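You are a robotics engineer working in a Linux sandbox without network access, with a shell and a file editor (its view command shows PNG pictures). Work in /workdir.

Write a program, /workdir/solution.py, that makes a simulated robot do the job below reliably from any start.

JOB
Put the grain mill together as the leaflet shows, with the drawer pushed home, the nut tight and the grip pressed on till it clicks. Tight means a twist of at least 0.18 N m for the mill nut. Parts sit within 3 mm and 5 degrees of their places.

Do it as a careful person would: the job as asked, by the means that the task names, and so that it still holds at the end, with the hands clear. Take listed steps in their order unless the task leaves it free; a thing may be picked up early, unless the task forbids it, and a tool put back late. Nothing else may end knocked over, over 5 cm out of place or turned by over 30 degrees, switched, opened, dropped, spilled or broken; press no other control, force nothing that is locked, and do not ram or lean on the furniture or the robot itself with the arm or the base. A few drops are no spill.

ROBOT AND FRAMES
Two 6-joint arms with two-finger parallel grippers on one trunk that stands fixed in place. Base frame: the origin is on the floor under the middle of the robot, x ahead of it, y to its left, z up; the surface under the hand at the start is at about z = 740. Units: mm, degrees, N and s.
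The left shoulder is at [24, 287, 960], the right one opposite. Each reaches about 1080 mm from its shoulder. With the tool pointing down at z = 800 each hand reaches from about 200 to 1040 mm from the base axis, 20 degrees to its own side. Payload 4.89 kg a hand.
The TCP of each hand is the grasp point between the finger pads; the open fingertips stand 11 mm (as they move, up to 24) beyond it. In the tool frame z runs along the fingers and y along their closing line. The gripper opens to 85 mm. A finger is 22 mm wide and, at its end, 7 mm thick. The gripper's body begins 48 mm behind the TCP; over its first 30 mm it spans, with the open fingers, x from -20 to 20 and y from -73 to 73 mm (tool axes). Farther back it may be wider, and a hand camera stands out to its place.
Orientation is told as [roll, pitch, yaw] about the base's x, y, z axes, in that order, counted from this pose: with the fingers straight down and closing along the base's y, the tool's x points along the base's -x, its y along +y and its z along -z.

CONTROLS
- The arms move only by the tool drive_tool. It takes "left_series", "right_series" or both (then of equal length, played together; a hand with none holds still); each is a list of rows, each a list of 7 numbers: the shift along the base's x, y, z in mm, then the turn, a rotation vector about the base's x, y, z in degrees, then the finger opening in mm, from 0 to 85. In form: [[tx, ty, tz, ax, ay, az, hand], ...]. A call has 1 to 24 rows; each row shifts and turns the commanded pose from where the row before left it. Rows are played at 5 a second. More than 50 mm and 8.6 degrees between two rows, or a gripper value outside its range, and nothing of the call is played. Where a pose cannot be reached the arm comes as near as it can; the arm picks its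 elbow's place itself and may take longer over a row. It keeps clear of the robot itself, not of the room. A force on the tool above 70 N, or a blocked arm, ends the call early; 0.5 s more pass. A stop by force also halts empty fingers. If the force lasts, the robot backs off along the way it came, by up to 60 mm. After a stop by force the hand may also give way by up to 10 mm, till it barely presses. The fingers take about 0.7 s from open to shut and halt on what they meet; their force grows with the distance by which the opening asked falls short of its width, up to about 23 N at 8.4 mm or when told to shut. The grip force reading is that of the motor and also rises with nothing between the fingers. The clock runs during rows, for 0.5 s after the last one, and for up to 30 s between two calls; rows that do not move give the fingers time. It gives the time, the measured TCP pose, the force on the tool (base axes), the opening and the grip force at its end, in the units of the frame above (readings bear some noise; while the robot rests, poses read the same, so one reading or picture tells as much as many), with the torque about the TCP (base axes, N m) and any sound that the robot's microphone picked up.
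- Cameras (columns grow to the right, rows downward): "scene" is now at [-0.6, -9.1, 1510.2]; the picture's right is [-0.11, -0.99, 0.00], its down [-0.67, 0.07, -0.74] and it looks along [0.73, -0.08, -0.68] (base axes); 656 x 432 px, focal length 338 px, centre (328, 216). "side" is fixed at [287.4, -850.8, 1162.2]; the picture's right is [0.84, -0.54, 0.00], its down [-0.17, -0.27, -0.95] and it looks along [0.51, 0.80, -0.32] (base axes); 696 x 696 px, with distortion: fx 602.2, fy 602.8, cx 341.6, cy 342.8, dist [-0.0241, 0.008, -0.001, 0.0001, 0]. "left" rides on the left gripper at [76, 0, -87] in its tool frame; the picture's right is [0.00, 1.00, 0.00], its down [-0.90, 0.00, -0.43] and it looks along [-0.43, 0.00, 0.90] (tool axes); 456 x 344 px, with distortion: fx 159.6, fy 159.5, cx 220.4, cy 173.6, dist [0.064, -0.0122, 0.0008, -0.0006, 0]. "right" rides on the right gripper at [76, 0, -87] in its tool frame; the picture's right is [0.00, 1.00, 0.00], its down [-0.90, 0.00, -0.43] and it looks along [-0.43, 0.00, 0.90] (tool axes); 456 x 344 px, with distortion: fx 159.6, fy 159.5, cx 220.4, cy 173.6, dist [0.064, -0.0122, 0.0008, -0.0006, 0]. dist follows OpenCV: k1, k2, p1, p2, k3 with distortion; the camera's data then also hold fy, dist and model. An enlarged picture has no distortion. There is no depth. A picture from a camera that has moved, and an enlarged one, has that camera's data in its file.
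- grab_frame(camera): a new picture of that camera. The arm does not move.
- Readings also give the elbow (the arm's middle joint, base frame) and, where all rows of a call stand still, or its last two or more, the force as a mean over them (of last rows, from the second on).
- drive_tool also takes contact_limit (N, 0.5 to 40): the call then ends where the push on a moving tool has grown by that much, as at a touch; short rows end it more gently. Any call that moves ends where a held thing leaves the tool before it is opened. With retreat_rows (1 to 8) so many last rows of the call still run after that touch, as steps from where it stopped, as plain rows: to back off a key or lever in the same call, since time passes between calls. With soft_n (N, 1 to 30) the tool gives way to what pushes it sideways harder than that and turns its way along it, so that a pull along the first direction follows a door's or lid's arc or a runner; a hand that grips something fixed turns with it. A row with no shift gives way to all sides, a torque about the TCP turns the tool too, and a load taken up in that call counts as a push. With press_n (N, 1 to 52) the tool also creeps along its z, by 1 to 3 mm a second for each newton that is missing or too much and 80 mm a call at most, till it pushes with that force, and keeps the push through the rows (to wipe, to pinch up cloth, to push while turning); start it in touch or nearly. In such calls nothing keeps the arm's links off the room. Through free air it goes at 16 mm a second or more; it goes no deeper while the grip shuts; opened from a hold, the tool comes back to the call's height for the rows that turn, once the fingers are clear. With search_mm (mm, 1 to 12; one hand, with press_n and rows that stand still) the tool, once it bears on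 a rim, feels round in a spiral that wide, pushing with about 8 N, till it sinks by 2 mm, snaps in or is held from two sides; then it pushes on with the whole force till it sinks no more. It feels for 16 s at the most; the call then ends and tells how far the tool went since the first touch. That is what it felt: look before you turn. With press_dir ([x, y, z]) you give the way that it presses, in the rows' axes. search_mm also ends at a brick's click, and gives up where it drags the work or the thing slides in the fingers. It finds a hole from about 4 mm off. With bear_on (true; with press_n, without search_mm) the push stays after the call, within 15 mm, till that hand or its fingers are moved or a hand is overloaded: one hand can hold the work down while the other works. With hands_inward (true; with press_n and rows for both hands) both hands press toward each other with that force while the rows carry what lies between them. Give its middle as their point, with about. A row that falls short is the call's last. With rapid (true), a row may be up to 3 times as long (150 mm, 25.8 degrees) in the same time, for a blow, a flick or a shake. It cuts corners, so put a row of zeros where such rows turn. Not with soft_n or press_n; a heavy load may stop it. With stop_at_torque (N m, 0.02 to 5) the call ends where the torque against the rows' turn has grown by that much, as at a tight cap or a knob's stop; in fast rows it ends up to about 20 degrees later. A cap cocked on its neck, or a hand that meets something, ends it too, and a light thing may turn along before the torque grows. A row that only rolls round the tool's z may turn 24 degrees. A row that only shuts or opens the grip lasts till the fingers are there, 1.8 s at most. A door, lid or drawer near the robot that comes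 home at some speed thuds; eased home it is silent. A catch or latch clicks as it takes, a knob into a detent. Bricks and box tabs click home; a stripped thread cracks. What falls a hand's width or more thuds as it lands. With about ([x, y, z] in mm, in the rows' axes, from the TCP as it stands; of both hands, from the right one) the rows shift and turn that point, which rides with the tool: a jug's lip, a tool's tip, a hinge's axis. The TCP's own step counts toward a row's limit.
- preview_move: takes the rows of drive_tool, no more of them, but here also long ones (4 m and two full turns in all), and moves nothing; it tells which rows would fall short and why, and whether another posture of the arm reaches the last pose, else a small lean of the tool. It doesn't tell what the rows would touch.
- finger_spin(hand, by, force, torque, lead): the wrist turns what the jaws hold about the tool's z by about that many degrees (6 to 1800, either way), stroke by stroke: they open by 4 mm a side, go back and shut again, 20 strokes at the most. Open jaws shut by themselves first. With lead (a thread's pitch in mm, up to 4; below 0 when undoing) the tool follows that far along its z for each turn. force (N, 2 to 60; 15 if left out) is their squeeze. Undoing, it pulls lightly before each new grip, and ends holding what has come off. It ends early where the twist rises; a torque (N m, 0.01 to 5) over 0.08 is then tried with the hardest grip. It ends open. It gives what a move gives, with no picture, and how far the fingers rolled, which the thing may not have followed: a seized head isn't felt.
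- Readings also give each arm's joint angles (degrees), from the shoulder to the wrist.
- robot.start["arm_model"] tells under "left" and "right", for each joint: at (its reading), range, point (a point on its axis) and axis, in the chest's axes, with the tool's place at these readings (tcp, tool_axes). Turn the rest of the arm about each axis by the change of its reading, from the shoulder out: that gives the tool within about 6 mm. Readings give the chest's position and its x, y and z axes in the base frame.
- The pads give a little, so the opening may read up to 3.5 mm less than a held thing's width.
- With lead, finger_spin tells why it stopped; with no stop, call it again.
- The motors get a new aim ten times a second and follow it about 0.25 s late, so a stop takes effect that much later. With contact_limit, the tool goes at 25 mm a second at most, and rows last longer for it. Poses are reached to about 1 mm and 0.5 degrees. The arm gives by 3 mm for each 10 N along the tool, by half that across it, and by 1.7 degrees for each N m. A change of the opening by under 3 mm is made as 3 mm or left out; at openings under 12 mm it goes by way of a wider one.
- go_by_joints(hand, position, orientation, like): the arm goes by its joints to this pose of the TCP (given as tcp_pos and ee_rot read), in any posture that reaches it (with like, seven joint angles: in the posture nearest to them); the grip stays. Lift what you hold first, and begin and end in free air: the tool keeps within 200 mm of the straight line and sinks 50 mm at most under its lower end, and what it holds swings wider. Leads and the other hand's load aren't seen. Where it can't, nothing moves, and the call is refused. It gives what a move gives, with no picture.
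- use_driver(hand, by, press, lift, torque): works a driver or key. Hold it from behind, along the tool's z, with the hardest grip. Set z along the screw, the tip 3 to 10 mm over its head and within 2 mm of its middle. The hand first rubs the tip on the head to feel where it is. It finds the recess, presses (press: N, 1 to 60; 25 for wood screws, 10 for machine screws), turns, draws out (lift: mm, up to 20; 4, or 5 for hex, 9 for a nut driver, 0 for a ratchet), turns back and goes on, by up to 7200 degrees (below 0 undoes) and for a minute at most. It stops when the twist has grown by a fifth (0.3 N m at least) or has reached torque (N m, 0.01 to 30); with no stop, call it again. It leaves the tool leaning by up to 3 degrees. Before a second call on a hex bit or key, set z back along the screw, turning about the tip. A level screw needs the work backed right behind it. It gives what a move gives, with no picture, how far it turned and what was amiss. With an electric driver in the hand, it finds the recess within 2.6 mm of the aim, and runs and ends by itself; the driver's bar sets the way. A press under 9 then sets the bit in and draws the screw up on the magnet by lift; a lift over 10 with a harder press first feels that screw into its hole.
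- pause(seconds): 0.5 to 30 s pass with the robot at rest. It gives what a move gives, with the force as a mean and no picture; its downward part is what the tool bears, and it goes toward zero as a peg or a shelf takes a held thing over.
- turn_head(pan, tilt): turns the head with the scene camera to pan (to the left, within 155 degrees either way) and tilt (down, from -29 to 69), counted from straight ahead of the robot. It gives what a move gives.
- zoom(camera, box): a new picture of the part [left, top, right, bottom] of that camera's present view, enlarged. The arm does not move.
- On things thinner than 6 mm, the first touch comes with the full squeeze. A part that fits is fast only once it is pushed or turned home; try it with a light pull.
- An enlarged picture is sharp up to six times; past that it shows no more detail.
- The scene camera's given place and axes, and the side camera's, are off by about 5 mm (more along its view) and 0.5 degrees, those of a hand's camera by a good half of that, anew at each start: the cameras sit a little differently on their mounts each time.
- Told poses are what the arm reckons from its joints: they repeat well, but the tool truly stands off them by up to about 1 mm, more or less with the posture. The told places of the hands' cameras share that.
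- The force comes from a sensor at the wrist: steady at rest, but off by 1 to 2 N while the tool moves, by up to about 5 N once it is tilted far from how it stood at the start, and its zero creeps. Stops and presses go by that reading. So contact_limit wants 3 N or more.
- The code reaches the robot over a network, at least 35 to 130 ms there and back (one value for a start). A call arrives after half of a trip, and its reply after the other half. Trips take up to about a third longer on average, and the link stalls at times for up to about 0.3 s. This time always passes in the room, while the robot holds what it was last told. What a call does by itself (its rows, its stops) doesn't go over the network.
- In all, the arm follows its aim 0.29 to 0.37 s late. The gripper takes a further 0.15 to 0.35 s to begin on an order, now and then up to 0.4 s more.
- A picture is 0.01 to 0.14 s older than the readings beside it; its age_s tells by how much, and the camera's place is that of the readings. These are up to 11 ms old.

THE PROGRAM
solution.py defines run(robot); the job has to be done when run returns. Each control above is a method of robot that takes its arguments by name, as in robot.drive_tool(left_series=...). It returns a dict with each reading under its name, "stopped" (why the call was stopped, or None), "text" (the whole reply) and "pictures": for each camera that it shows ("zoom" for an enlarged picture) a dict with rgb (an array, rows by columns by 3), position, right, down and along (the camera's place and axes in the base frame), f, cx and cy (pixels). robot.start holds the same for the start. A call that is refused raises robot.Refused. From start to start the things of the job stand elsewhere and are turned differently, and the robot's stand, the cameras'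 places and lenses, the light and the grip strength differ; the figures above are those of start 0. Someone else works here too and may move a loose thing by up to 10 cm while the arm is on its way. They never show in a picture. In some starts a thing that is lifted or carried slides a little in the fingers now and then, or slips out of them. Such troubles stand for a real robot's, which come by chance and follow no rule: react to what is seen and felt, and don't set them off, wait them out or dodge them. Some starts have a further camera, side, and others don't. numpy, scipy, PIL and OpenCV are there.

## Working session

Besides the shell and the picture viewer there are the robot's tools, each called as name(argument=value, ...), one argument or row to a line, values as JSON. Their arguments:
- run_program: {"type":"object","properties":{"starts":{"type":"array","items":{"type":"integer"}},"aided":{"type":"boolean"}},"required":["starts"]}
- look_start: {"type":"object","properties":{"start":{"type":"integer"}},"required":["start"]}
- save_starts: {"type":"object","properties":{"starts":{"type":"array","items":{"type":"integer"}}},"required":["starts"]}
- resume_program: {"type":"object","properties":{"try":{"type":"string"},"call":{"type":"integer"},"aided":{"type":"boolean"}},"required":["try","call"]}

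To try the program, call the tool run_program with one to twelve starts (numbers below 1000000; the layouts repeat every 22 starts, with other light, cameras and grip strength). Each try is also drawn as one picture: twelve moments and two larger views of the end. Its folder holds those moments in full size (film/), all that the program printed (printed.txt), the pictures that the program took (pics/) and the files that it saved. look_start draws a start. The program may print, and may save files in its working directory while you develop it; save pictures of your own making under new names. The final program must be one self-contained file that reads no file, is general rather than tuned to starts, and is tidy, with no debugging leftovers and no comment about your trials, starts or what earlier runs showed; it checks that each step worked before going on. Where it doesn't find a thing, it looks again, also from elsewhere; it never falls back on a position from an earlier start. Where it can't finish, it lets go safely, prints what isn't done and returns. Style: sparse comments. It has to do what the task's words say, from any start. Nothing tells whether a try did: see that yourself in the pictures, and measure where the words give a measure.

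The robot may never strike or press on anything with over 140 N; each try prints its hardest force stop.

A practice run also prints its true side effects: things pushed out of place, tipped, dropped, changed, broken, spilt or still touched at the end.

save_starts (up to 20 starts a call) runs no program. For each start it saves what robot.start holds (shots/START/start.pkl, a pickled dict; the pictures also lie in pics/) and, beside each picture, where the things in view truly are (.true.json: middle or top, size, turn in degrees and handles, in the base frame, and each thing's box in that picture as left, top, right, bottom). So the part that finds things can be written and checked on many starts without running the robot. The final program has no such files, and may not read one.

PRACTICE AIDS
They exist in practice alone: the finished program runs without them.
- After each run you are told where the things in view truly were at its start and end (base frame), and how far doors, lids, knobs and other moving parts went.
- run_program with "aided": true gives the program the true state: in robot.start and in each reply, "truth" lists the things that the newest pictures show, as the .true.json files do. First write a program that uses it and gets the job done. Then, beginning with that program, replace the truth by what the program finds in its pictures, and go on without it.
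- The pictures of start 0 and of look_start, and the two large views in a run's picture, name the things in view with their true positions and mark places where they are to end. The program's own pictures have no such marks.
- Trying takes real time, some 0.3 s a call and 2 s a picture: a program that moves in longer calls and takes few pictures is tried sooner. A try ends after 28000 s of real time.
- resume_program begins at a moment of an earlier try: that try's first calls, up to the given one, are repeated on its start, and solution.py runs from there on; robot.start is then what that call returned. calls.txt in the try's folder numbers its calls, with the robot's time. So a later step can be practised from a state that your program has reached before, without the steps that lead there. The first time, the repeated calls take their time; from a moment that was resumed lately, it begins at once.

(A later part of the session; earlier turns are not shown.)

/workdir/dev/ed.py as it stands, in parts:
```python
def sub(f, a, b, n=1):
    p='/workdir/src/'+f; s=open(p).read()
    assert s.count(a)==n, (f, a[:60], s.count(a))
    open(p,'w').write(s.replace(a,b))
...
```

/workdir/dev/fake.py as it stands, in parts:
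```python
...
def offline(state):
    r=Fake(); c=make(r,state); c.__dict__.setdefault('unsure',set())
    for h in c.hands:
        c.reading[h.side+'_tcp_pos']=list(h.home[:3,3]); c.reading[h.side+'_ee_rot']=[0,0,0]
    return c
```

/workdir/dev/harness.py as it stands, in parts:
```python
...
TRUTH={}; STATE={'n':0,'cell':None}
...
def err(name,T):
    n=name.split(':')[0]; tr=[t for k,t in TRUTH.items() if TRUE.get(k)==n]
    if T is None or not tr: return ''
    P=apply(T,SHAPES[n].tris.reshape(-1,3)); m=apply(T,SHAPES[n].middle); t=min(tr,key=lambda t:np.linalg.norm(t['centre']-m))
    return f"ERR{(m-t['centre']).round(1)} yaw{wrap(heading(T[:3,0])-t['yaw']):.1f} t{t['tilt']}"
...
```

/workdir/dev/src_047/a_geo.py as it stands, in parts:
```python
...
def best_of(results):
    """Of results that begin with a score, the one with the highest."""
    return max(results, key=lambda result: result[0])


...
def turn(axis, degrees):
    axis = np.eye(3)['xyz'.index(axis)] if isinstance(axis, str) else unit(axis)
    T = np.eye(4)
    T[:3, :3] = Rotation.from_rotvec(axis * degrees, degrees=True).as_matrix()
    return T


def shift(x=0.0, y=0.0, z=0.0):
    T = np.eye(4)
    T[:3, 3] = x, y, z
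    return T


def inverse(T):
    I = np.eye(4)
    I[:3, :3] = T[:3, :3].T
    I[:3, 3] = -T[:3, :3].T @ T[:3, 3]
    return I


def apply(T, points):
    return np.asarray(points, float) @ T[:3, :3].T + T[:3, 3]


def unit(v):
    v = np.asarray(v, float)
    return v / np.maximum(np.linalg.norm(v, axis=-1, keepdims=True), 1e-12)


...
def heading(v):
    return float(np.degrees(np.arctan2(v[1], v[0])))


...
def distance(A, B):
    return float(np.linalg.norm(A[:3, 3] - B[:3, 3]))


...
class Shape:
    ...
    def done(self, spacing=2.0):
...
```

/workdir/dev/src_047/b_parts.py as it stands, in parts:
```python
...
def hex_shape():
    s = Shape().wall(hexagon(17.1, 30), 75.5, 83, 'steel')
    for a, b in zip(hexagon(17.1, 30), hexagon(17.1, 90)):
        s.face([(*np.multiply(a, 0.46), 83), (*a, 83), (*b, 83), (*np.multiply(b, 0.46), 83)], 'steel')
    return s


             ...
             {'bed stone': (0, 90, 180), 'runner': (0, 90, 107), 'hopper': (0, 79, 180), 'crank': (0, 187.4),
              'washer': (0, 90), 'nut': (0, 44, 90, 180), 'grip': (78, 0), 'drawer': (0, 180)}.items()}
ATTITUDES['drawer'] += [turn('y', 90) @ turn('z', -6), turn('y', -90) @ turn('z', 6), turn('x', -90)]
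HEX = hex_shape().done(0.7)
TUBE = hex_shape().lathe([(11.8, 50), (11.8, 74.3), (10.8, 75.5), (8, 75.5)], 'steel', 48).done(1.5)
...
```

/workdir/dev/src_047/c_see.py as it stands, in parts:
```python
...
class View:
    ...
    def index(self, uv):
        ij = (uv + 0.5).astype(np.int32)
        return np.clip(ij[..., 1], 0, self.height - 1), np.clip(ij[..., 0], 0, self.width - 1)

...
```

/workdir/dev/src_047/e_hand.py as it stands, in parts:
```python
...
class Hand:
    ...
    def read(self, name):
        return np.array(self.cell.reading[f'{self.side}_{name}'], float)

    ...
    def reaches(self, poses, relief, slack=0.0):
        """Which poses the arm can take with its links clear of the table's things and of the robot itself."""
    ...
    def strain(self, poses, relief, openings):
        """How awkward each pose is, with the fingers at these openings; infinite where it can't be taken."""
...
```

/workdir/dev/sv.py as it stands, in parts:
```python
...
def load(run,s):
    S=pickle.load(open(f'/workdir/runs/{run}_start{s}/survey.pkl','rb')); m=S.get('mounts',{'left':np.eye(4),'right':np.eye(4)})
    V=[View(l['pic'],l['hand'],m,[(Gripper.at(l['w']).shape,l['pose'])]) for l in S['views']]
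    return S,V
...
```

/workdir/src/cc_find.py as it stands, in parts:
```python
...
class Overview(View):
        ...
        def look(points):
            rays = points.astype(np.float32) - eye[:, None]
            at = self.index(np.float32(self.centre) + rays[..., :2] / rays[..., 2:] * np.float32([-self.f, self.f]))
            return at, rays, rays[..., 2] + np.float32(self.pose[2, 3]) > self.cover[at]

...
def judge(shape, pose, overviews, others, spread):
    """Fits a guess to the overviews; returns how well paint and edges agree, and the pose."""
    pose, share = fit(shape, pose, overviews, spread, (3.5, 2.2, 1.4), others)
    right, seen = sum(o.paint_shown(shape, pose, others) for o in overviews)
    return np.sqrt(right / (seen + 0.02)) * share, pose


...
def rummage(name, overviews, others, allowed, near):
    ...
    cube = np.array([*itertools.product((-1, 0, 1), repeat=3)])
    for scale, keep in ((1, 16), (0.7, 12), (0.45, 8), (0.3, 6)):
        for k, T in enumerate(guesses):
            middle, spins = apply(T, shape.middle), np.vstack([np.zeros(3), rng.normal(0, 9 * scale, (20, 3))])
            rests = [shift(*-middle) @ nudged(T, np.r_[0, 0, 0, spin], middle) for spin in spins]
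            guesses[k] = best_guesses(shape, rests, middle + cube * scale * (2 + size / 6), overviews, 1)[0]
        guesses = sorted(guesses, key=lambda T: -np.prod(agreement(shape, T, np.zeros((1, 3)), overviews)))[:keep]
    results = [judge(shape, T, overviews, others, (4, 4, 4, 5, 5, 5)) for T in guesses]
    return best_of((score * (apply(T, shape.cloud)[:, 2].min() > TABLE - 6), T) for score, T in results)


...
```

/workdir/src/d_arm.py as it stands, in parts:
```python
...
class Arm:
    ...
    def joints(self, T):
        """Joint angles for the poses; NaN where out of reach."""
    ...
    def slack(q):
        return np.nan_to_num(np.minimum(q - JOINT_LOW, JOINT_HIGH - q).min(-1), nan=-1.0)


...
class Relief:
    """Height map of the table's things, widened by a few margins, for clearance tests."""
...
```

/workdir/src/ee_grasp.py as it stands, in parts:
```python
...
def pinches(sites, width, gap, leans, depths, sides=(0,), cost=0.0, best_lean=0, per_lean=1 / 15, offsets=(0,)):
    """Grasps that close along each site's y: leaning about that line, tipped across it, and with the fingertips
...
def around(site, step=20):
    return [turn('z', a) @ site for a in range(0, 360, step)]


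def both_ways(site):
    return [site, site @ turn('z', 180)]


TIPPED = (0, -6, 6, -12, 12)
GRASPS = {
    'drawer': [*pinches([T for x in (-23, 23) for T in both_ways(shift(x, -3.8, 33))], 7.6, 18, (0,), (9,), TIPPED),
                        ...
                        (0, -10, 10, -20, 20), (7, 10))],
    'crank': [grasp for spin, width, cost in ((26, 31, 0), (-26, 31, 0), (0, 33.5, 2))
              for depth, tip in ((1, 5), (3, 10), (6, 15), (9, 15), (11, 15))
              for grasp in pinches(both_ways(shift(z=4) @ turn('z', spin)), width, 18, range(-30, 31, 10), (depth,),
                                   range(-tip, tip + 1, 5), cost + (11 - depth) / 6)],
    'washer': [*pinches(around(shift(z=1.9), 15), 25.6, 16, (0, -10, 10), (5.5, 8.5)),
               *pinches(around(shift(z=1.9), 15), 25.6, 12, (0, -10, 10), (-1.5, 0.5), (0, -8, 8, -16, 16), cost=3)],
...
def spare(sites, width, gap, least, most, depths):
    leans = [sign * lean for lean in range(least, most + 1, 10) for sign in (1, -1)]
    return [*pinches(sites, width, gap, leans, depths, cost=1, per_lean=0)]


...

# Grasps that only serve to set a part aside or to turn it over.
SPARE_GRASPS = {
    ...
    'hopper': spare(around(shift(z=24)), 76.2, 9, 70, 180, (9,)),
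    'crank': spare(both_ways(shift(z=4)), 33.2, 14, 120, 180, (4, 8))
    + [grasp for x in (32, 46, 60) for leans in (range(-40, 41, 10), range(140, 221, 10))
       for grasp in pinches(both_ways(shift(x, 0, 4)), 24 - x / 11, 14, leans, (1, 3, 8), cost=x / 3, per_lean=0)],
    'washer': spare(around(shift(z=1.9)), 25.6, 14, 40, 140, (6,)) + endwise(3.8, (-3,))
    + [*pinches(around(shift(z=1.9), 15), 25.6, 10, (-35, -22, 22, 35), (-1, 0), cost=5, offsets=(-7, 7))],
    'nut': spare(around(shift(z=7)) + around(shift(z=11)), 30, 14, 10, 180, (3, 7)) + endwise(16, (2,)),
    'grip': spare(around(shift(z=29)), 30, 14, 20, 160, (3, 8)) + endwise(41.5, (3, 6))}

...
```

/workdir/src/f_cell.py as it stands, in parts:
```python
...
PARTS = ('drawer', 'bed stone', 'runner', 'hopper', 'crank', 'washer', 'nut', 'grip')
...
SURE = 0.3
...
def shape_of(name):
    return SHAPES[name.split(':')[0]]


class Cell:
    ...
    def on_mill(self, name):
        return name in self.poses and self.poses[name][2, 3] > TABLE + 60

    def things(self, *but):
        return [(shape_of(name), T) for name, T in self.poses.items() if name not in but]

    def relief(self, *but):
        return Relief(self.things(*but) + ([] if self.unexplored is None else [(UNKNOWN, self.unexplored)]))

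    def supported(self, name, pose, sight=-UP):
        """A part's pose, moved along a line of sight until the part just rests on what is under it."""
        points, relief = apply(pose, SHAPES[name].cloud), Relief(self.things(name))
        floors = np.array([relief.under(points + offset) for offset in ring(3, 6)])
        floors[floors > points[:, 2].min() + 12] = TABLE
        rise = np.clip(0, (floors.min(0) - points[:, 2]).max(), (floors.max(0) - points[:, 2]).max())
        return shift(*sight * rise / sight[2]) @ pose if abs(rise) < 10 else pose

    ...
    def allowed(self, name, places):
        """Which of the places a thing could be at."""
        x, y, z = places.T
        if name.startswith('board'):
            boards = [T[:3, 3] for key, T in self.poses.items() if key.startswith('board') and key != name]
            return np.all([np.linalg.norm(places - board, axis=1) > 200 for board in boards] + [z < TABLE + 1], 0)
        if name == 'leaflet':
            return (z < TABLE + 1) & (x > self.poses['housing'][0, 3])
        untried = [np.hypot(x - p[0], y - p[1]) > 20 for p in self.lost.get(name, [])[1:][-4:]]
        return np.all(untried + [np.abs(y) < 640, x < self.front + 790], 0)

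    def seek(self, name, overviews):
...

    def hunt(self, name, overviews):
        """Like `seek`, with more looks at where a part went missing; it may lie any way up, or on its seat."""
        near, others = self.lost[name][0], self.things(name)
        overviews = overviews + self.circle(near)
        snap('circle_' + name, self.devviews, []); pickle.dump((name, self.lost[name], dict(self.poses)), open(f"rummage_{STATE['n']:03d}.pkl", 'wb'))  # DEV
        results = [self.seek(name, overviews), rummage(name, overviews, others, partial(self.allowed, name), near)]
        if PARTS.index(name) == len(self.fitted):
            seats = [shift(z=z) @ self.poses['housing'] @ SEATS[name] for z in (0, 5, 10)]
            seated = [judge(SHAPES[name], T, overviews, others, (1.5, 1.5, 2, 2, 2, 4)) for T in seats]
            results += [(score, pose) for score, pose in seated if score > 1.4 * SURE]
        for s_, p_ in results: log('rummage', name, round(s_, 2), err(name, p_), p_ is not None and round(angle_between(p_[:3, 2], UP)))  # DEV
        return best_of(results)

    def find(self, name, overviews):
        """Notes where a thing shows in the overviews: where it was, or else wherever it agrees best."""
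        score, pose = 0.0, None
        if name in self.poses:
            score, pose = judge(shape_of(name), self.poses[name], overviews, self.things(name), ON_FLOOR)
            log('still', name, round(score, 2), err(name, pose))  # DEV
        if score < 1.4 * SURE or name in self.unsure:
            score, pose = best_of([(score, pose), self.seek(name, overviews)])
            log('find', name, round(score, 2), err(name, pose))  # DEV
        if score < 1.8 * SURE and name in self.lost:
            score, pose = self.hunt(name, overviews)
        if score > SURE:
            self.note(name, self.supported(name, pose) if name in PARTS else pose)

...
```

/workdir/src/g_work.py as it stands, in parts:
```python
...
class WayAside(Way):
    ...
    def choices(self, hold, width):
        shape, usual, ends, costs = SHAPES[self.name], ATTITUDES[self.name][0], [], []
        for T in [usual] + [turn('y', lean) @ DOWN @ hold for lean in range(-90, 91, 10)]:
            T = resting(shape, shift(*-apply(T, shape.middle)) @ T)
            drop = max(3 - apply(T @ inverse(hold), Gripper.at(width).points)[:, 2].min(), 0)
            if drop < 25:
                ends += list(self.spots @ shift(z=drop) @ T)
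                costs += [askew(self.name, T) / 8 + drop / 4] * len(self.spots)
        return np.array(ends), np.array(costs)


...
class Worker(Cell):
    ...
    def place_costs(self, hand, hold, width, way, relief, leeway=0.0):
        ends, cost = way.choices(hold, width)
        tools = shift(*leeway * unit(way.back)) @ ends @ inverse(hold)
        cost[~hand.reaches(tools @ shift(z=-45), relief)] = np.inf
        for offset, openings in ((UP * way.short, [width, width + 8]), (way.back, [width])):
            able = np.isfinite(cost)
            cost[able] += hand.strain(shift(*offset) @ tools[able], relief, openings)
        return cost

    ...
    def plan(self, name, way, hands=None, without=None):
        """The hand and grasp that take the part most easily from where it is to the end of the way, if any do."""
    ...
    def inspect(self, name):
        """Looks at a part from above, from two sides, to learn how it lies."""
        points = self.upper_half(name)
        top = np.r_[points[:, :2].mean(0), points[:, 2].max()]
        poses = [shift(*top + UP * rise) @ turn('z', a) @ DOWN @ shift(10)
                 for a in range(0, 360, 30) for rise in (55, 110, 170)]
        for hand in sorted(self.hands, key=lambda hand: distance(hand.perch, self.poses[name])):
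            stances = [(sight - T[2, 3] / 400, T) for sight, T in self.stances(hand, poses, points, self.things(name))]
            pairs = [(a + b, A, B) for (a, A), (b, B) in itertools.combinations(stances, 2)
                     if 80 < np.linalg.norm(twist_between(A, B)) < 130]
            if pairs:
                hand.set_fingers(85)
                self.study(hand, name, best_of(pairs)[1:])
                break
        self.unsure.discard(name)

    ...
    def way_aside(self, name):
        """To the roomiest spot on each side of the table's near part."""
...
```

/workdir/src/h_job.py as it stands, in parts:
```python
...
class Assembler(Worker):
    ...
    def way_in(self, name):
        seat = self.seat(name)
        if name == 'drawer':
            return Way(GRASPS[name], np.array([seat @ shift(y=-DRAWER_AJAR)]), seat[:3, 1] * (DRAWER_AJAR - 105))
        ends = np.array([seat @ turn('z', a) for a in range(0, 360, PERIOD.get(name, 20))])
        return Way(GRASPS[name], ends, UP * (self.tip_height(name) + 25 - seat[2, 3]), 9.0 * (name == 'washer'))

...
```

View /workdir/pics/two.jpg

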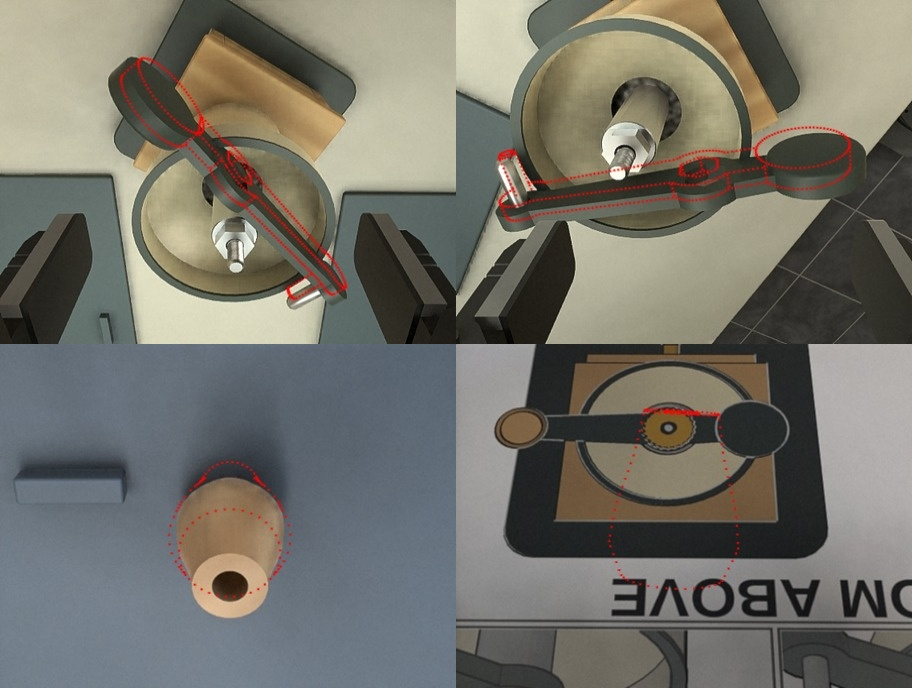

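```bash
cd /workdir; python - <<'E'
import glob,re,collections
cnt=collections.Counter(); lifts=collections.Counter()
for f in sorted(glob.glob('runs/0[345]*_start*/log.txt')):
    if int(f[5:8])<31: continue
    last=None; plan=None
    for l in open(f):
        w=l.split()
        if len(w)<2: continue
        if w[1]=='plan': plan=l.strip()
        if w[1]=='closed': last=l.strip(); name=w[2]; p=plan
        if w[1]=='lifted': t=float(w[0]); lifts[name]+=1
        if w[1]=='LOST':
            print(f[5:18],l.strip()[:44].ljust(44),'dt %.1f'%(float(w[0])-float(last.split()[0])),'|',last[7:34],'|',p[p.find('(array'):][:70]); cnt[w[2]]+=1
print(cnt,lifts)
E
```

```text
031_start26/l 254.1 LOST bed stone [584.  96. 833.]        dt 10.8 | losed bed stone 56.9 31.8 [ | (array([ 0.57, -0.38, -0.73]), array([-11.,   0.,  23.]), 0.0)
031_start29/l 183.8 LOST drawer [474. 117. 837.]           dt 21.1 | losed drawer 7.9 39.3 [-0.1 | (array([ 0., -0., -1.]), array([-23.,   4.,  48.]), 0.0)
031_start29/l 585.5 LOST crank [ 891. -119.  782.]         dt 2.0 | losed crank 30.8 39.7 [0.8  | (array([-0., -0., -1.]), array([ 0.,  0., 24.]), 1.3)
031_start29/l 802.6 LOST nut [692. -99. 766.]              dt 5.0 | losed nut 28.1 40.0 [ 0.9 - | (array([ 0., -0., -1.]), array([ 0.,  0., 25.]), 0.0)
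031_start31/l 529.5 LOST nut [ 747. -206.  773.]           dt 5.0 | losed nut 27.5 35.6 [ 0.7 - | (array([ 0.,  0., -1.]), array([ 0., -0., 25.]), 0.0)
032_start32/l 906.2 LOST grip [ 904. -171.  775.]          dt 5.2 | losed grip 28.8 33.7 [-3.6  | (array([ 0.39, -0.12, -0.91]), array([-23.,   0.,  28.]), 0.3)
032_start48/l 683.4 LOST nut [ 705. -137.  850.]           dt 6.0 | losed nut 27.6 35.0 [ 0.2 - | (array([-0., -0., -1.]), array([ 0.,  0., 25.]), 0.0)
035_start53/l 318.5 LOST runner [718.  91. 774.]           dt 6.1 | losed runner 24.0 39.8 [2.1 | (array([ 0., -0., -1.]), array([ 0.,  0., 64.]), 0.0)
043_start21/l 218.2 LOST drawer [468. 407. 778.]           dt 63.2 | losed drawer 8.2 35.6 [0.2  | (array([ 0., -0., -1.]), array([23., -4., 48.]), 0.0)
046_start17/l 1237.5 LOST grip [ 587. -151.  852.]         dt 6.9 | closed grip 28.8 27.3 [0.2  | (array([ 0.29,  0.29, -0.91]), array([-23.,   0.,  28.]), 0.3)
046_start21/l 620.0 LOST nut [562.  51. 981.]              dt 11.8 | losed nut 27.7 35.2 [ 0.1 - | (array([ 0., -0., -1.]), array([ 0.,  0., 31.]), 1.0)
049_start103/ 196.0 LOST drawer [ 623. -188.  782.]        dt 15.7 | losed drawer 8.1 29.1 [0.2  | (array([-0., -0., -1.]), array([23., -4., 48.]), 0.0)
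051_start116/ 466.8 LOST hopper [753.   3. 872.]           dt 6.9 | losed hopper 4.8 23.0 [0.8  | (array([-0.,  0., -1.]), array([  0., -51., 101.]), 0.0)
051_start116/ 645.9 LOST crank [ 915. -124.  782.]         dt 7.6 | losed crank 30.8 24.7 [-0.6 | (array([-0.,  0., -1.]), array([ 0.,  0., 24.]), 1.3)
051_start120/ 407.9 LOST hopper [896. 280. 774.]           dt 2.3 | losed hopper 2.0 28.8 [0.8  | (array([-0.,  0., -1.]), array([  0.,  51., 101.]), 0.0)
051_start120/ 620.2 LOST crank [ 955. -210.  767.]         dt 1.5 | losed crank 31.2 33.9 [1.5  | (array([ 0.07, -0.18, -0.98]), array([ 1.,  0., 26.]), 4.0)
053_start120/ 825.0 LOST crank [ 948. -223.  761.]         dt 1.1 | losed crank 30.4 33.7 [3.8  | (array([ 0.05, -0.19, -0.98]), array([-1., -0., 26.]), 4.0)
054_start123/ 421.6 LOST crank [ 705. -209.  802.]         dt 4.3 | losed crank 30.8 31.8 [1.2  | (array([-0.18,  0.15, -0.97]), array([ 1.,  0., 24.]), 2.0)
056_start134/ 576.6 LOST crank [641. 139. 982.]            dt 13.8 | losed crank 30.8 43.9 [-0.4 | (array([ 0.,  0., -1.]), array([ 0.,  0., 24.]), 1.3)
057_start142/ 478.8 LOST crank [ 955. -201.  769.]         dt 1.2 | losed crank 30.8 38.1 [-0.8 | (array([ 0.15, -0.33, -0.93]), array([ 2., -0., 26.]), 5.3)
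057_start142/ 541.5 LOST crank [ 963. -196.  763.]         dt 1.3 | losed crank 31.2 37.9 [0.4  | (array([ 0.18,  0.06, -0.98]), array([ 1., -0., 26.]), 4.0)
057_start142/ 1022.0 LOST grip [ 960. -233.  785.]         dt 4.4 | closed grip 28.8 37.7 [0.5  | (array([ 0.37, -0.16, -0.91]), array([-23.,   0.,  28.]), 0.3)
057_start143/ 479.5 LOST crank [624. -27. 947.]            dt 18.7 | losed crank 30.8 32.1 [-0.6 | (array([-0., -0., -1.]), array([ 0.,  0., 24.]), 1.3)
057_start144/ 561.7 LOST nut [ 563. -164.  775.]           dt 5.4 | losed nut 27.7 43.1 [-0.1   | (array([-0., -0., -1.]), array([ 0., -0., 25.]), 0.0)
057_start145/ 168.0 LOST drawer [457. -54. 784.]           dt 12.1 | losed drawer 7.9 45.2 [0.1  | (array([-0., -0., -1.]), array([23., -4., 48.]), 0.0)
057_start145/ 1165.0 LOST grip [ 655. -206.  915.]         dt 9.4 | closed grip 29.3 45.1 [-1.2 | (array([-0.14,  0.38, -0.91]), array([23.,  0., 31.]), 0.8)
Counter({'crank': 9, 'nut': 5, 'drawer': 4, 'grip': 4, 'hopper': 2, 'bed': 1, 'runner': 1}) Counter({'crank': 75, 'drawer': 73, 'nut': 72, 'grip': 71, 'bed': 70, 'runner': 66, 'hopper': 66, 'washer': 64})
```

```bash
cd /workdir; cp -r src dev/src_057; python - <<'E'
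exec(open('/workdir/dev/ed.py').read())
sub('b_parts.py',"'grip': (78, 0), 'drawer': (0, 180)}.items()}","'grip': (78, 0, 180), 'drawer': (0, 180)}.items()}")
sub('b_parts.py',"""HEX = hex_shape().done(0.7)""","""ATTITUDES['crank'] += [turn('y', 4.2) @ turn('x', side) for side in (90, -90)]
HEX = hex_shape().done(0.7)""")
sub('ee_grasp.py',"""    'crank': [grasp for spin, width, cost in ((26, 31, 0), (-26, 31, 0), (0, 33.5, 2))
              for depth, tip in ((1, 5), (3, 10), (6, 15), (9, 15), (11, 15))
              for grasp in pinches(both_ways(shift(z=4) @ turn('z', spin)), width, 18, range(-30, 31, 10), (depth,),
                                   range(-tip, tip + 1, 5), cost + (11 - depth) / 6)],
""","""    'crank': [*by_hub(3, 5, 2), *by_hub(6, 15, 0.8), *by_hub(9, 15, 0.3), *by_hub(11, 15, 0)],
""")
sub('ee_grasp.py',"""TIPPED = (0, -6, 6, -12, 12)
""","""def by_hub(depth, tip, cost):
    for spin, width, extra in ((26, 31, 0), (-26, 31, 0), (0, 33.5, 2)):
        yield from pinches(both_ways(shift(z=4) @ turn('z', spin)), width, 18, range(-30, 31, 10), (depth,),
                           range(-tip, tip + 1, 5), cost + extra)


TIPPED = (0, -6, 6, -12, 12)
""")
sub('ee_grasp.py',"""# Grasps that only serve""","""def by_arm(x):
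    \"\"\"Grasps of the crank's arm by its edges and by its faces.\"\"\"
    leans = [*range(-40, 41, 10), *range(140, 221, 10), *range(50, 131, 10 if x > 55 else 1000)[x < 55:]]
    faces = [T for side in (90, -90) for T in both_ways(shift(x - 32, 0, 3.9) @ turn('x', side))]
    return [*pinches(both_ways(shift(x, 0, 4)), 24 - x / 11, 14, leans, (1, 3, 8), cost=x / 3, per_lean=0),
            *pinches(faces, 7.8, 14, range(-40, 41, 10), (2, 8), TIPPED, x / 3 - 5)]


# Grasps that only serve""")
E
grep -n "def fingertip" -A6 src/d_arm.py; grep -n "^DOWN" src/*.py; sed -n 1,128p src/d_arm.py
```

```text
12:def fingertip(opening):
13-    return 11 + 0.93 * (np.sqrt(57 ** 2 - (opening / 2 - 5) ** 2) - 42.9)
14-
15-
16-def gripper_shape(opening):
17-    tip, gap = fingertip(opening), opening / 2
18-    knuckle = np.array([np.interp(opening, [0, 40, 85], v) for v in ([53, 59, 64], [-60, -73, -84])])
src/d_arm.py:3:DOWN = turn('y', 180)
# ---------------------------------------------------------------- the robot's body

DOWN = turn('y', 180)
CAMERA = shift(76, 0, -87) @ turn('y', -25.5) @ turn('z', 90)
JOINT_LOW = np.array([-100, -45, 14, -50, 14, -173.0])
JOINT_HIGH = np.array([100, 100, 155, 260, 166, 173.0])

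# The corners of the hand that a folded wrist brings near the forearm.
HAND_CORNERS = np.array([(0, 71, -91), (0, -71, -91), (92, 0, -104), (-50, 0, -109.0)])


def fingertip(opening):
    return 11 + 0.93 * (np.sqrt(57 ** 2 - (opening / 2 - 5) ** 2) - 42.9)


def gripper_shape(opening):
    tip, gap = fingertip(opening), opening / 2
    knuckle = np.array([np.interp(opening, [0, 40, 85], v) for v in ([53, 59, 64], [-60, -73, -84])])
    s = Shape()

    def link(a, b, half, width):
        across = half * unit([a[1] - b[1], b[0] - a[0]])
        reach = half * unit(np.subtract(b, a))
        s.prism([a - reach - across, b + reach - across, b + reach + across, a - reach + across], -width, width, 'dark')

    side_on = np.array([[0, 0, 1, 0], [1, 0, 0, 0], [0, 1, 0, 0], [0, 0, 0, 1.0]])
    for half_turn in (0, 180):
        s.at(turn('z', half_turn))
        s.prism([(-11, gap), (11, gap), (11, gap + 7), (-11, gap + 7)], tip - 38, tip - 2, 'dark')
        s.box(-9, 9, gap, gap + 7, tip - 2, tip, 'dark').box(-7.5, 7.5, gap + 7, gap + 13, tip - 38, tip - 6, 'dark')
        s.at(turn('z', half_turn) @ side_on)
        link((gap + 8, tip - 41), (gap + 24, tip - 46), 7, 14)
        link((gap + 24, tip - 46), knuckle, 7, 14)
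        link((gap + 8, tip - 41), (13, -75), 6, 19.5)
    s.at(side_on).prism([(-41, -100), (41, -100), (41, -78), (15, -47), (-15, -47), (-41, -78)], -18, 18, 'dark')
    s.at(np.eye(4)).lathe([(0, -200), (39, -200), (39, -97), (0, -97)], 'dark', 16)
    s.box(-55, -32, -20, 20, -119, -80, 'dark')
    return s.at(CAMERA).box(-14, 14, -14, 14, -26, -0.5, 'dark').box(-6, 6, 14, 60, -26, -10, 'dark').done(6)


class Gripper:
    """The hand's outline at an opening, as a shape and as points on it."""
    made = {}

    def __init__(self, opening):
        self.shape = gripper_shape(opening)
        points = np.vstack([self.shape.dots, self.shape.skin])
        cell = np.where(points[:, 2:] > -25, 5.0, 11.0)
        keys = np.c_[np.floor(points / cell), cell]
        self.points = points[np.unique(keys, axis=0, return_index=True)[1]]
        self.is_finger = self.points[:, 2] > fingertip(opening) - 34

    @classmethod
    def at(cls, opening):
        opening = int(np.clip(round(opening), 0, 85))
        if opening not in cls.made:
            cls.made[opening] = cls(opening)
        return cls.made[opening]


class Arm:
    """Kinematics of one arm, elbow up. Poses and joint sets may come in stacks."""

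    def __init__(self, start, side):
        model = start['arm_model'][side]
        points, across = np.array(model['point']), np.array(model['axis'][1])
        flat = points - np.outer(points @ across, across)
        self.sign = -1.0 if side == 'left' else 1.0
        self.shoulder = points[0] + start['chest position']
        self.upper, self.fore = np.linalg.norm(flat[3] - flat[1]), np.linalg.norm(flat[4] - flat[3])
        self.wrist = abs((points[6] - points[4]) @ np.array(model['axis'][5]))
        self.offset = (points[6] - points[0]) @ across
        self.tool = abs((np.array(model['tcp']) - points[5]) @ np.array(model['axis'][6]))

    @staticmethod
    def plane(bearing):
        c, s, zero = np.cos(bearing), np.sin(bearing), np.zeros_like(bearing)
        return np.stack([c, s, zero], -1), np.stack([-s, c, zero], -1)

    def joints(self, T):
        """Joint angles for the poses; NaN where out of reach."""
        x, z = T[..., :3, 0], T[..., :3, 2]
        w = T[..., :3, 3] - self.tool * z - self.shoulder
        with np.errstate(invalid='ignore'):
            bearing = np.arctan2(w[..., 1], w[..., 0]) - np.arcsin(self.offset / np.hypot(w[..., 0], w[..., 1]))
            u, v = self.plane(bearing)
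            a = unit(np.cross(z, v))
            r, h = ((w - self.wrist * a) * u).sum(-1), (w - self.wrist * a)[..., 2]
            elbow = np.arccos((r ** 2 + h ** 2 - self.upper ** 2 - self.fore ** 2) / (2 * self.upper * self.fore))
        lift = np.arctan2(r, h) - np.arctan2(self.fore * np.sin(elbow), self.upper + self.fore * np.cos(elbow))
        pitch = lift + elbow + np.arctan2(a[..., 2], (a * u).sum(-1))
        swing = np.arccos(np.clip(self.sign * (z * v).sum(-1), -1, 1))
        roll = np.arctan2(-(np.cross(a, x) * z).sum(-1), -(a * x).sum(-1))
        return np.degrees(np.stack([self.sign * bearing, lift, elbow, pitch, swing, self.sign * roll], -1))

    def links(self, q):
        bearing, lift, elbow, pitch, swing, roll = np.moveaxis(np.radians(q), -1, 0)[..., None]
        u, v = self.plane(self.sign * bearing[..., 0])
        knee = self.shoulder + self.upper * (np.sin(lift) * u + np.cos(lift) * UP)
        end = knee + self.fore * (np.sin(lift + elbow) * u + np.cos(lift + elbow) * UP)
        a = np.cos(pitch - lift - elbow) * u + np.sin(pitch - lift - elbow) * UP
        z = np.sin(swing) * np.cross(v, a) + self.sign * np.cos(swing) * v
        x = -np.cos(roll) * a - np.sin(self.sign * roll) * np.cross(z, a)
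        return knee, end, v, a, x, z

    def pose(self, q):
        _, end, v, a, x, z = self.links(q)
        T = np.zeros(np.shape(q)[:-1] + (4, 4))
        T[..., :3, :] = np.stack([x, np.cross(z, x), z, end + self.offset * v + self.wrist * a + self.tool * z], -1)
        T[..., 3, 3] = 1
        return T

    def balls(self, q):
        """Centres of balls of radius BALL that cover the forearm and the wrist."""
        knee, end, v, a, _, z = self.links(q)
        first = end + self.offset * v
        second = first + self.wrist * a
        rods = ((knee, end, 8), (end - 25 * self.sign * v, first, 5), (first - 25 * a, second, 4),
                (second - 25 * z, second + 40 * z, 3))
        return np.stack([p + (e - p) * t for p, e, n in rods for t in np.linspace(0, 1, n)], -2)

    @staticmethod
    def slack(q):
        return np.nan_to_num(np.minimum(q - JOINT_LOW, JOINT_HIGH - q).min(-1), nan=-1.0)


BALL = 52.0
```

```bash
cd /workdir; python - <<'E'
exec(open('/workdir/dev/ed.py').read())
s=open('/workdir/src/ee_grasp.py').read()
a=s.index("def by_arm(x):"); b=s.index("# Grasps that only serve")
s=s[:a]+'''def by_crank_arm():
    """Grasps of the crank by its edges, at the arm or the weight, and by its faces."""
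    def sites(site, leans):
        return [T for lean in leans for T in both_ways(site @ turn('y', lean))]

    across = [*range(-40, 41, 10), *range(140, 221, 10)]
    for x, width, leans in ((32, 21, across), (46, 20, across), (60, 18.5, range(-40, 221, 10)),
                            (-48, 41.6, range(-130, -49, 10))):
        yield from pinches(sites(shift(x, 0, 4), leans), width, 14, (0,), (1, 3, 8), cost=abs(x) / 3)
    for x in (0, 22, 40):
        yield from pinches(sites(shift(x, 0, 4) @ turn('x', 90), across), 7.8, 14, (0,), (2, 8), TIPPED, 5 + x / 3)


'''+s[b:]
a=s.index("    'crank': spare(both_ways(shift(z=4)), 33.2"); b=s.index("    'washer': spare(")
s=s[:a]+"    'crank': spare(both_ways(shift(z=4)), 33.2, 14, 120, 180, (4, 8)) + [*by_hub(1, 5, 14), *by_crank_arm()],\n"+s[b:]
open('/workdir/src/ee_grasp.py','w').write(s)
sub('ee_grasp.py',"'grip': spare(around(shift(z=29)), 30, 14, 20, 160, (3, 8))","'grip': spare(around(shift(z=29)), 30, 14, 20, 180, (3, 8))")
sub('g_work.py',"""        for T in [usual] + [turn('y', lean) @ DOWN @ hold for lean in range(-90, 91, 10)]:
""","""        tilts = [turn('y', lean) for lean in range(-90, 91, 10)]
        tilts += [turn('x', side) @ turn('y', lean) for side in (-28, 28) for lean in (-25, 0, 25)]
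        for T in [usual] + [tilt @ DOWN @ hold for tilt in tilts]:
""")
sub('f_cell.py',"""        return name in self.poses and self.poses[name][2, 3] > TABLE + 60
""","""        return name in self.poses and apply(self.poses[name], shape_of(name).cloud)[:, 2].min() > TABLE + 60
""")
sub('f_cell.py',"""        points, relief = apply(pose, SHAPES[name].cloud), Relief(self.things(name))
""","""        points, relief = apply(pose, SHAPES[name].cloud), Relief(self.things(name))
        if points[:, 2].min() > TABLE + 60:
            return pose
""")
sub('f_cell.py',"""        untried = [np.hypot(x - p[0], y - p[1]) > 20 for p in self.lost.get(name, [])[1:][-4:]]
        return np.all(untried + [np.abs(y) < 640, x < self.front + 790], 0)
""","""        rules = [np.hypot(x - p[0], y - p[1]) > 20 for p in self.lost.get(name, [])[1:][-4:]]
        if 'leaflet' in self.poses:
            rules.append((np.abs(apply(inverse(self.poses['leaflet']), places)[:, :2]) > (210, 95)).any(1))
        return np.all(rules + [np.abs(y) < 640, x < self.front + 790], 0)
""")
sub('f_cell.py',"""        if score < 1.8 * SURE and name in self.lost:
""","""        if name in self.lost:
""")
sub('cc_find.py',"""    return best_of((score * (apply(T, shape.cloud)[:, 2].min() > TABLE - 6), T) for score, T in results)
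""","""    possible = [apply(T, shape.cloud)[:, 2].min() > TABLE - 6 and allowed(apply(T, [look.anchor]))[0] for _, T in results]
    return best_of((score * ok, T) for (score, T), ok in zip(results, possible))
""")
E
grep -n "lost" src/*.py | grep -v DEV
```

```text
src/f_cell.py:25:        self.unsure, self.lost, self.missed = set(), {}, []
src/f_cell.py:43:        """Forgets a part's pose. `lost` lists where it went missing, and then where it seemed to be but was not."""
src/f_cell.py:45:        self.lost.setdefault(name, []).append(apply(seen_last, LOOKS[name].anchor))
src/f_cell.py:51:            del self.lost.get(name, [])[1:]
src/f_cell.py:145:        rules = [np.hypot(x - p[0], y - p[1]) > 20 for p in self.lost.get(name, [])[1:][-4:]]
src/f_cell.py:173:        near, others = self.lost[name][0], self.things(name)
src/f_cell.py:193:        if name in self.lost:
src/f_cell.py:201:        for name in sorted(names, key=lambda name: name in self.lost):
src/g_work.py:324:        self.lost.pop(name, None)
src/h_job.py:162:        if name == PARTS[len(self.fitted)] != 'drawer' and name not in self.lost:
src/h_job.py:165:                self.poses[name], self.lost[name] = shift(*-off) @ seen_last, [seen_last[:3, 3]]
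src/h_job.py:400:        self.lost[name] = [self.poses['housing'][:3, 3]]
```

```bash
cd /workdir; export OMP_NUM_THREADS=1; python - <<'E'
exec(open('/workdir/dev/ed.py').read())
sub('f_cell.py',"""    def hunt(self, name, overviews):
""","""    def hunt(self, name, overviews, guess):
""")
sub('f_cell.py',"""        if PARTS.index(name) == len(self.fitted):
            seats""","""        if guess is not None:
            results.append(judge(SHAPES[name], guess, overviews, others, ON_FLOOR))
        if PARTS.index(name) == len(self.fitted):
            seats""")
sub('f_cell.py',"self.hunt(name, overviews)","self.hunt(name, overviews, pose)")
E
cat > dev/t_x.py <<'E'
exec(open('/workdir/dev/fake.py').read())
c=offline('/workdir/runs/056_start134/state_setback272.pkl')
h=c.hands[1]; print(h.holds,h.hold.round(2),h.held_width)
way=c.way_in('crank'); relief=c.relief()
T=way.ends@inverse(h.hold)
for name,off in (('end',UP*3),('back',way.back+UP*3)):
    P=shift(*off)@T; q=h.arm.joints(P); print(name,q.round(1),h.arm.slack(q),h.reaches(P,relief,1),h.strain(P,relief,[31,39]))
P=shift(z=3)@T@shift(z=-45); print(h.arm.joints(P).round(1),h.reaches(P,relief))
print(c.poses['housing'].round(2))
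c=offline('/workdir/runs/056_start134/state_before_crank.pkl'); c.plan('crank',c.way_in('crank'))
for k in (142,120):
    c=offline([f for f in glob.glob(f'/workdir/runs/05[17]_start{k}/state_before_crank.pkl')][0]); c.plan('crank',c.way_in('crank')); t0=time.time(); c.plan('crank',c.way_aside('crank')); print(time.time()-t0)
E
sed -i '1a import glob' dev/t_x.py; python dev/t_x.py
```

```text
crank [[-0.87  0.43  0.23 -0.98]
 [ 0.44  0.9  -0.02  0.64]
 [-0.22  0.08 -0.97 24.11]
 [ 0.    0.    0.    1.  ]] 31.2
end [[34.5 58.6 27.7 72.9 91.3  0.8]] [13.69] [ True] [1.24]
back [[34.5 61.1 15.6 63.3 91.3  0.8]] [1.57] [ True] [1.78]
[[34.6  nan  nan  nan 91.3  0.8]] [False]
[[  0.51  -0.86  -0.   638.59]
 [  0.86   0.51   0.   133.6 ]
 [ -0.    -0.     1.   741.88]
 [  0.     0.     0.     1.  ]]
plan crank Way 4.5 right (array([ 0.07,  0.16, -0.98]), array([-1.,  0., 24.]), 2.7)
plan crank Way inf None None
plan crank WayAside inf None None
0.6866433620452881
plan crank Way 7.9 right (array([ 0.19, -0.38, -0.9 ]), array([ 2., -0., 24.]), 4.0)
plan crank WayAside 6.2 right (array([ 0.19, -0.38, -0.9 ]), array([ 2., -0., 24.]), 4.0)
0.9865634441375732
```

```bash
cd /workdir; export OMP_NUM_THREADS=1; python - <<'E'
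exec(open('/workdir/dev/ed.py').read())
sub('g_work.py',"""        tools = shift(*leeway * unit(way.back)) @ ends @ inverse(hold)
        cost[~hand.reaches(tools @ shift(z=-45), relief)] = np.inf
        for offset, openings in ((UP * way.short, [width, width + 8]), (way.back, [width])):
""","""        tools, ease = ends @ inverse(hold), leeway * unit(way.back)
        cost[~hand.reaches(tools @ shift(z=3 * leeway - 45), relief)] = np.inf
        for offset, openings in ((UP * way.short + ease, [width, width + 8]), (way.back - ease, [width])):
""")
E
awk '/before_crank/{f=1} f' runs/057_start142/log.txt | grep -v "refit\|still [bhlrngw]\|feel" | cut -c1-200 | head -36
cat > dev/t_x.py <<'E'
exec(open('/workdir/dev/fake.py').read())
import glob
for d in ('057_start142','051_start120'):
  for f in sorted(glob.glob(f'/workdir/runs/{d}/snap_*_study_crank.pkl'))[:7]:
    c=offline(f'/workdir/runs/{d}/state_before_crank.pkl'); S=pickle.load(open(f,'rb')); c.poses['crank']=S['fit'][0]; TRUTH.update(S['truth'])
    print(f[-32:],err('crank',c.poses['crank']))
    c.plan('crank',c.way_in('crank')); c.plan('crank',c.way_aside('crank'))
E
python dev/t_x.py
```

```text
 451.2 STATE before_crank 241
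 451.2 plan crank Way inf None None
 451.2 plan crank Way inf None None
 451.2 plan crank WayAside 21.7 right (array([ 0.19, -0.42, -0.89]), array([ 8., -0., 27.]), np.float64(19.8))
 463.1 study crank 0.77 0.82 moved [-2.2 -0.6  6.3] tilt 19.9 ERR[-1.9  0.3  0.3] yaw-0.5 t20
 465.6 study crank 0.71 0.72 moved [-2.2 -0.9  6.5] tilt 19.7 ERR[-1.8  0.   0.6] yaw-0.4 t20
 465.6 plan crank WayAside 7.4 right (array([ 0.15, -0.33, -0.93]), array([ 2., -0., 26.]), 5.3)
 477.6 closed crank 30.8 38.1 [-0.8 -0.2  1.7] [-0.  -0.   0.6]
 478.8 LOST crank [ 955. -201.  769.]
 478.8 SETBACK the crank slipped out of the fingers
 479.9 STATE setback256 256
 510.4 find crank 0.59 ERR[-2.  -0.   0.2] yaw-0.1 t0
 510.4 plan crank Way 8.2 right (array([ 0.18,  0.06, -0.98]), array([ 1., -0., 26.]), 4.0)
 525.9 study crank 0.81 0.85 moved [-0.3 -0.2 -0. ] tilt 0.0 ERR[-2.4 -0.2  0.6] yaw-0.2 t0
 528.4 study crank 0.76 0.81 moved [-0.  -0.3 -0. ] tilt 0.0 ERR[-2.1 -0.4  0.6] yaw-0.1 t0
 528.4 plan crank Way 8.2 right (array([ 0.18,  0.06, -0.98]), array([ 1., -0., 26.]), 4.0)
 540.2 closed crank 31.2 37.9 [0.4 0.6 2. ] [-0.2 -0.4 -0.4]
 541.5 LOST crank [ 963. -196.  763.]
 541.5 SETBACK the crank slipped out of the fingers
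 542.7 STATE setback299 299
 570.0 find rests 0.67 
 570.0 find crank 0.55 ERR[ 4.2  3.1 -8. ] yaw-1.0 t0
 570.0 plan crank WayAside 2.8 right (array([ 0.17,  0.02, -0.98]), array([ 1.,  0., 26.]), 2.3)
 585.5 study crank 0.78 0.83 moved [-5.9 -4.3 -0. ] tilt 0.0 ERR[-1.7 -1.2  0.9] yaw-0.6 t0
 588.0 study crank 0.73 0.76 moved [-5.8 -4.1 -0. ] tilt 0.0 ERR[-1.5 -1.   1. ] yaw-0.5 t0
 588.0 plan crank WayAside 3.5 right (array([ 0.24, -0.25, -0.94]), array([ 1., -0., 26.]), 3.0)
 592.1 study crank 0.73 0.79 moved [-0.1  0.2 -0. ] tilt 0.0 ERR[-1.6 -0.8  1. ] yaw-0.5 t0
 603.4 closed crank 31.2 37.3 [ 0.6 -0.5  2.7] [-0.2  0.9 -1.1]
 605.3 lifted 31.2 [ 0.2  0.  -1.8] [-0.02  0.03  0.02]
 605.3 load crank 0.74 [ 0.87 -0.2  -0.02] [0.6 0.1 2.6] ERR[-1.5 -0.2  0.4] yaw-0.1 t0
 621.5 put down crank [ 613.42 -448.46  741.48] askew 0 tool [ 0.17 -0.3  -0.94] [-0.  -0.4 -1.5]
 621.5 plan crank Way 2.5 right (array([-0.,  0., -1.]), array([ 0.,  0., 24.]), 1.3)
 625.7 study crank 0.73 0.81 moved [ 0.5 -1.  -1.5] tilt 0.0 ERR[-1.1 -0.3 -0.1] yaw0.2 t0
 628.0 study crank 0.68 0.77 moved [ 0.5 -1.3 -1.5] tilt 0.0 ERR[-1.1 -0.6 -0.1] yaw0.3 t0
 628.0 plan crank Way 2.5 right (array([-0.,  0., -1.]), array([ 0.,  0., 24.]), 1.3)
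 638.3 closed crank 30.8 37.6 [-0.7  1.   1.8] [ 0.8 -0.1  0.1]
tart142/snap_039_study_crank.pkl ERR[-1.9  0.3  0.3] yaw-0.5 t20
plan crank Way 9.9 right (array([ 0.2 , -0.27, -0.94]), array([ 2., -1., 21.]), 6.1)
plan crank WayAside 8.1 right (array([ 0.2 , -0.27, -0.94]), array([ 2., -1., 21.]), 6.1)
tart142/snap_040_study_crank.pkl ERR[-1.8  0.   0.6] yaw-0.4 t20
plan crank Way 9.9 right (array([ 0.2 , -0.27, -0.94]), array([ 2., -1., 21.]), 6.1)
plan crank WayAside 8.1 right (array([ 0.2 , -0.27, -0.94]), array([ 2., -1., 21.]), 6.1)
tart142/snap_043_study_crank.pkl ERR[-2.4 -0.2  0.6] yaw-0.2 t0
plan crank Way 5.4 right (array([ 0.17, -0.02, -0.98]), array([ 1.,  0., 24.]), 2.7)
plan crank WayAside 4.6 right (array([ 0.17, -0.02, -0.98]), array([ 1.,  0., 24.]), 2.7)
tart142/snap_044_study_crank.pkl ERR[-2.1 -0.4  0.6] yaw-0.1 t0
plan crank Way 5.4 right (array([ 0.17, -0.02, -0.98]), array([ 1.,  0., 24.]), 2.7)
plan crank WayAside 4.6 right (array([ 0.17, -0.02, -0.98]), array([ 1.,  0., 24.]), 2.7)
tart142/snap_047_study_crank.pkl ERR[-1.7 -1.2  0.9] yaw-0.6 t0
plan crank Way 4.6 right (array([ 0.17,  0.02, -0.98]), array([ 1.,  0., 24.]), 2.7)
plan crank WayAside 3.8 right (array([ 0.17,  0.02, -0.98]), array([ 1.,  0., 24.]), 2.7)
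tart142/snap_048_study_crank.pkl ERR[-1.5 -1.   1. ] yaw-0.5 t0
plan crank Way 4.6 right (array([ 0.17,  0.02, -0.98]), array([ 1.,  0., 24.]), 2.7)
plan crank WayAside 3.8 right (array([ 0.17,  0.02, -0.98]), array([ 1.,  0., 24.]), 2.7)
tart142/snap_049_study_crank.pkl ERR[-1.6 -0.8  1. ] yaw-0.5 t0
plan crank Way 4.6 right (array([ 0.17,  0.02, -0.98]), array([ 1.,  0., 24.]), 2.7)
plan crank WayAside 3.8 right (array([ 0.17,  0.02, -0.98]), array([ 1.,  0., 24.]), 2.7)
tart120/snap_046_study_crank.pkl ERR[-2.7  0.9  1.5] yaw0.1 t20
plan crank Way 9.9 right (array([ 0.2 , -0.27, -0.94]), array([ 2., -1., 21.]), 6.1)
plan crank WayAside 8.1 right (array([ 0.2 , -0.27, -0.94]), array([ 2., -1., 21.]), 6.1)
tart120/snap_047_study_crank.pkl ERR[-2.3  0.6  1.4] yaw0.1 t20
plan crank Way 9.9 right (array([ 0.2 , -0.27, -0.94]), array([ 2., -1., 21.]), 6.1)
plan crank WayAside 8.1 right (array([ 0.2 , -0.27, -0.94]), array([ 2., -1., 21.]), 6.1)
tart120/snap_050_study_crank.pkl ERR[-1.4  0.6  0.9] yaw0.3 t0
plan crank Way inf None None
plan crank WayAside 13.0 right (array([-0.,  0., -1.]), array([-32.,   0.,  25.]), 11.5)
tart120/snap_051_study_crank.pkl ERR[-1.2  0.3  0.9] yaw0.3 t0
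plan crank Way inf None None
plan crank WayAside 13.0 right (array([-0.,  0., -1.]), array([-32.,   0.,  25.]), 11.5)
tart120/snap_052_study_crank.pkl ERR[-1.1  0.4  0.9] yaw0.3 t0
plan crank Way inf None None
plan crank WayAside 13.0 right (array([-0., -0., -1.]), array([-32.,   0.,  25.]), 11.5)
tart120/snap_053_study_crank.pkl ERR[-1.1  0.2  0.9] yaw0.3 t0
plan crank Way inf None None
plan crank WayAside 13.0 right (array([ 0., -0., -1.]), array([-32.,   0.,  25.]), 11.5)
tart120/snap_057_study_crank.pkl ERR[-1.5 -0.4  1.9] yaw0.5 t0
plan crank Way inf None None
plan crank WayAside 13.0 right (array([ 0.31, -0.15, -0.94]), array([-29.,   0.,  38.]), 11.8)
```

```bash
cd /workdir; export OMP_NUM_THREADS=1; python - <<'E'
exec(open('/workdir/dev/ed.py').read())
sub('g_work.py',"""        poses = [shift(*top + UP * rise) @ turn('z', a) @ DOWN @ shift(10)
                 for a in range(0, 360, 30) for rise in (55, 110, 170)]
        for hand in sorted(self.hands, key=lambda hand: distance(hand.perch, self.poses[name])):
""","""        hands = sorted(self.hands, key=lambda hand: distance(hand.perch, self.poses[name]))
        for lean, hand in itertools.product((0, -20, -35), hands):
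            poses = [shift(*top) @ turn('y', lean) @ turn('z', a) @ DOWN @ shift(10, 0, -back)
                     for a in range(0, 360, 30) for back in (55, 110, 170)]
""")
E
grep -n "def inspect" -A18 src/g_work.py
cat > dev/t_x.py <<'E'
exec(open('/workdir/dev/fake.py').read())
c=offline(f'/workdir/runs/057_start142/state_before_crank.pkl')
Hand.set_fingers=lambda *a:None
c.study=lambda hand,name,st: print(hand.side,[(T[:3,3].round(),T[:3,2].round(2),round(heading(T[:3,0]))) for T in st])
c.inspect('crank')
E
python dev/t_x.py
```

```text
128:    def inspect(self, name):
129-        """Looks at a part from above, from two sides, to learn how it lies."""
130-        points = self.upper_half(name)
131-        top = np.r_[points[:, :2].mean(0), points[:, 2].max()]
132-        hands = sorted(self.hands, key=lambda hand: distance(hand.perch, self.poses[name]))
133-        for lean, hand in itertools.product((0, -20, -35), hands):
134-            poses = [shift(*top) @ turn('y', lean) @ turn('z', a) @ DOWN @ shift(10, 0, -back)
135-                     for a in range(0, 360, 30) for back in (55, 110, 170)]
136-            stances = [(sight - T[2, 3] / 400, T) for sight, T in self.stances(hand, poses, points, self.things(name))]
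137-            pairs = [(a + b, A, B) for (a, A), (b, B) in itertools.combinations(stances, 2)
138-                     if 80 < np.linalg.norm(twist_between(A, B)) < 130]
139-            if pairs:
140-                hand.set_fingers(85)
141-                self.study(hand, name, best_of(pairs)[1:])
142-                break
143-        self.unsure.discard(name)
144-
145-    def has_tube(self, name):
146-        """Whether the runner's tube shows on a stone, seen at a slant from two sides."""
right [(array([ 931., -214.,  825.]), array([ 0.34,  0.  , -0.94]), -148), (array([ 935., -200.,  826.]), array([ 0.34, -0.  , -0.94]), 118)]
```

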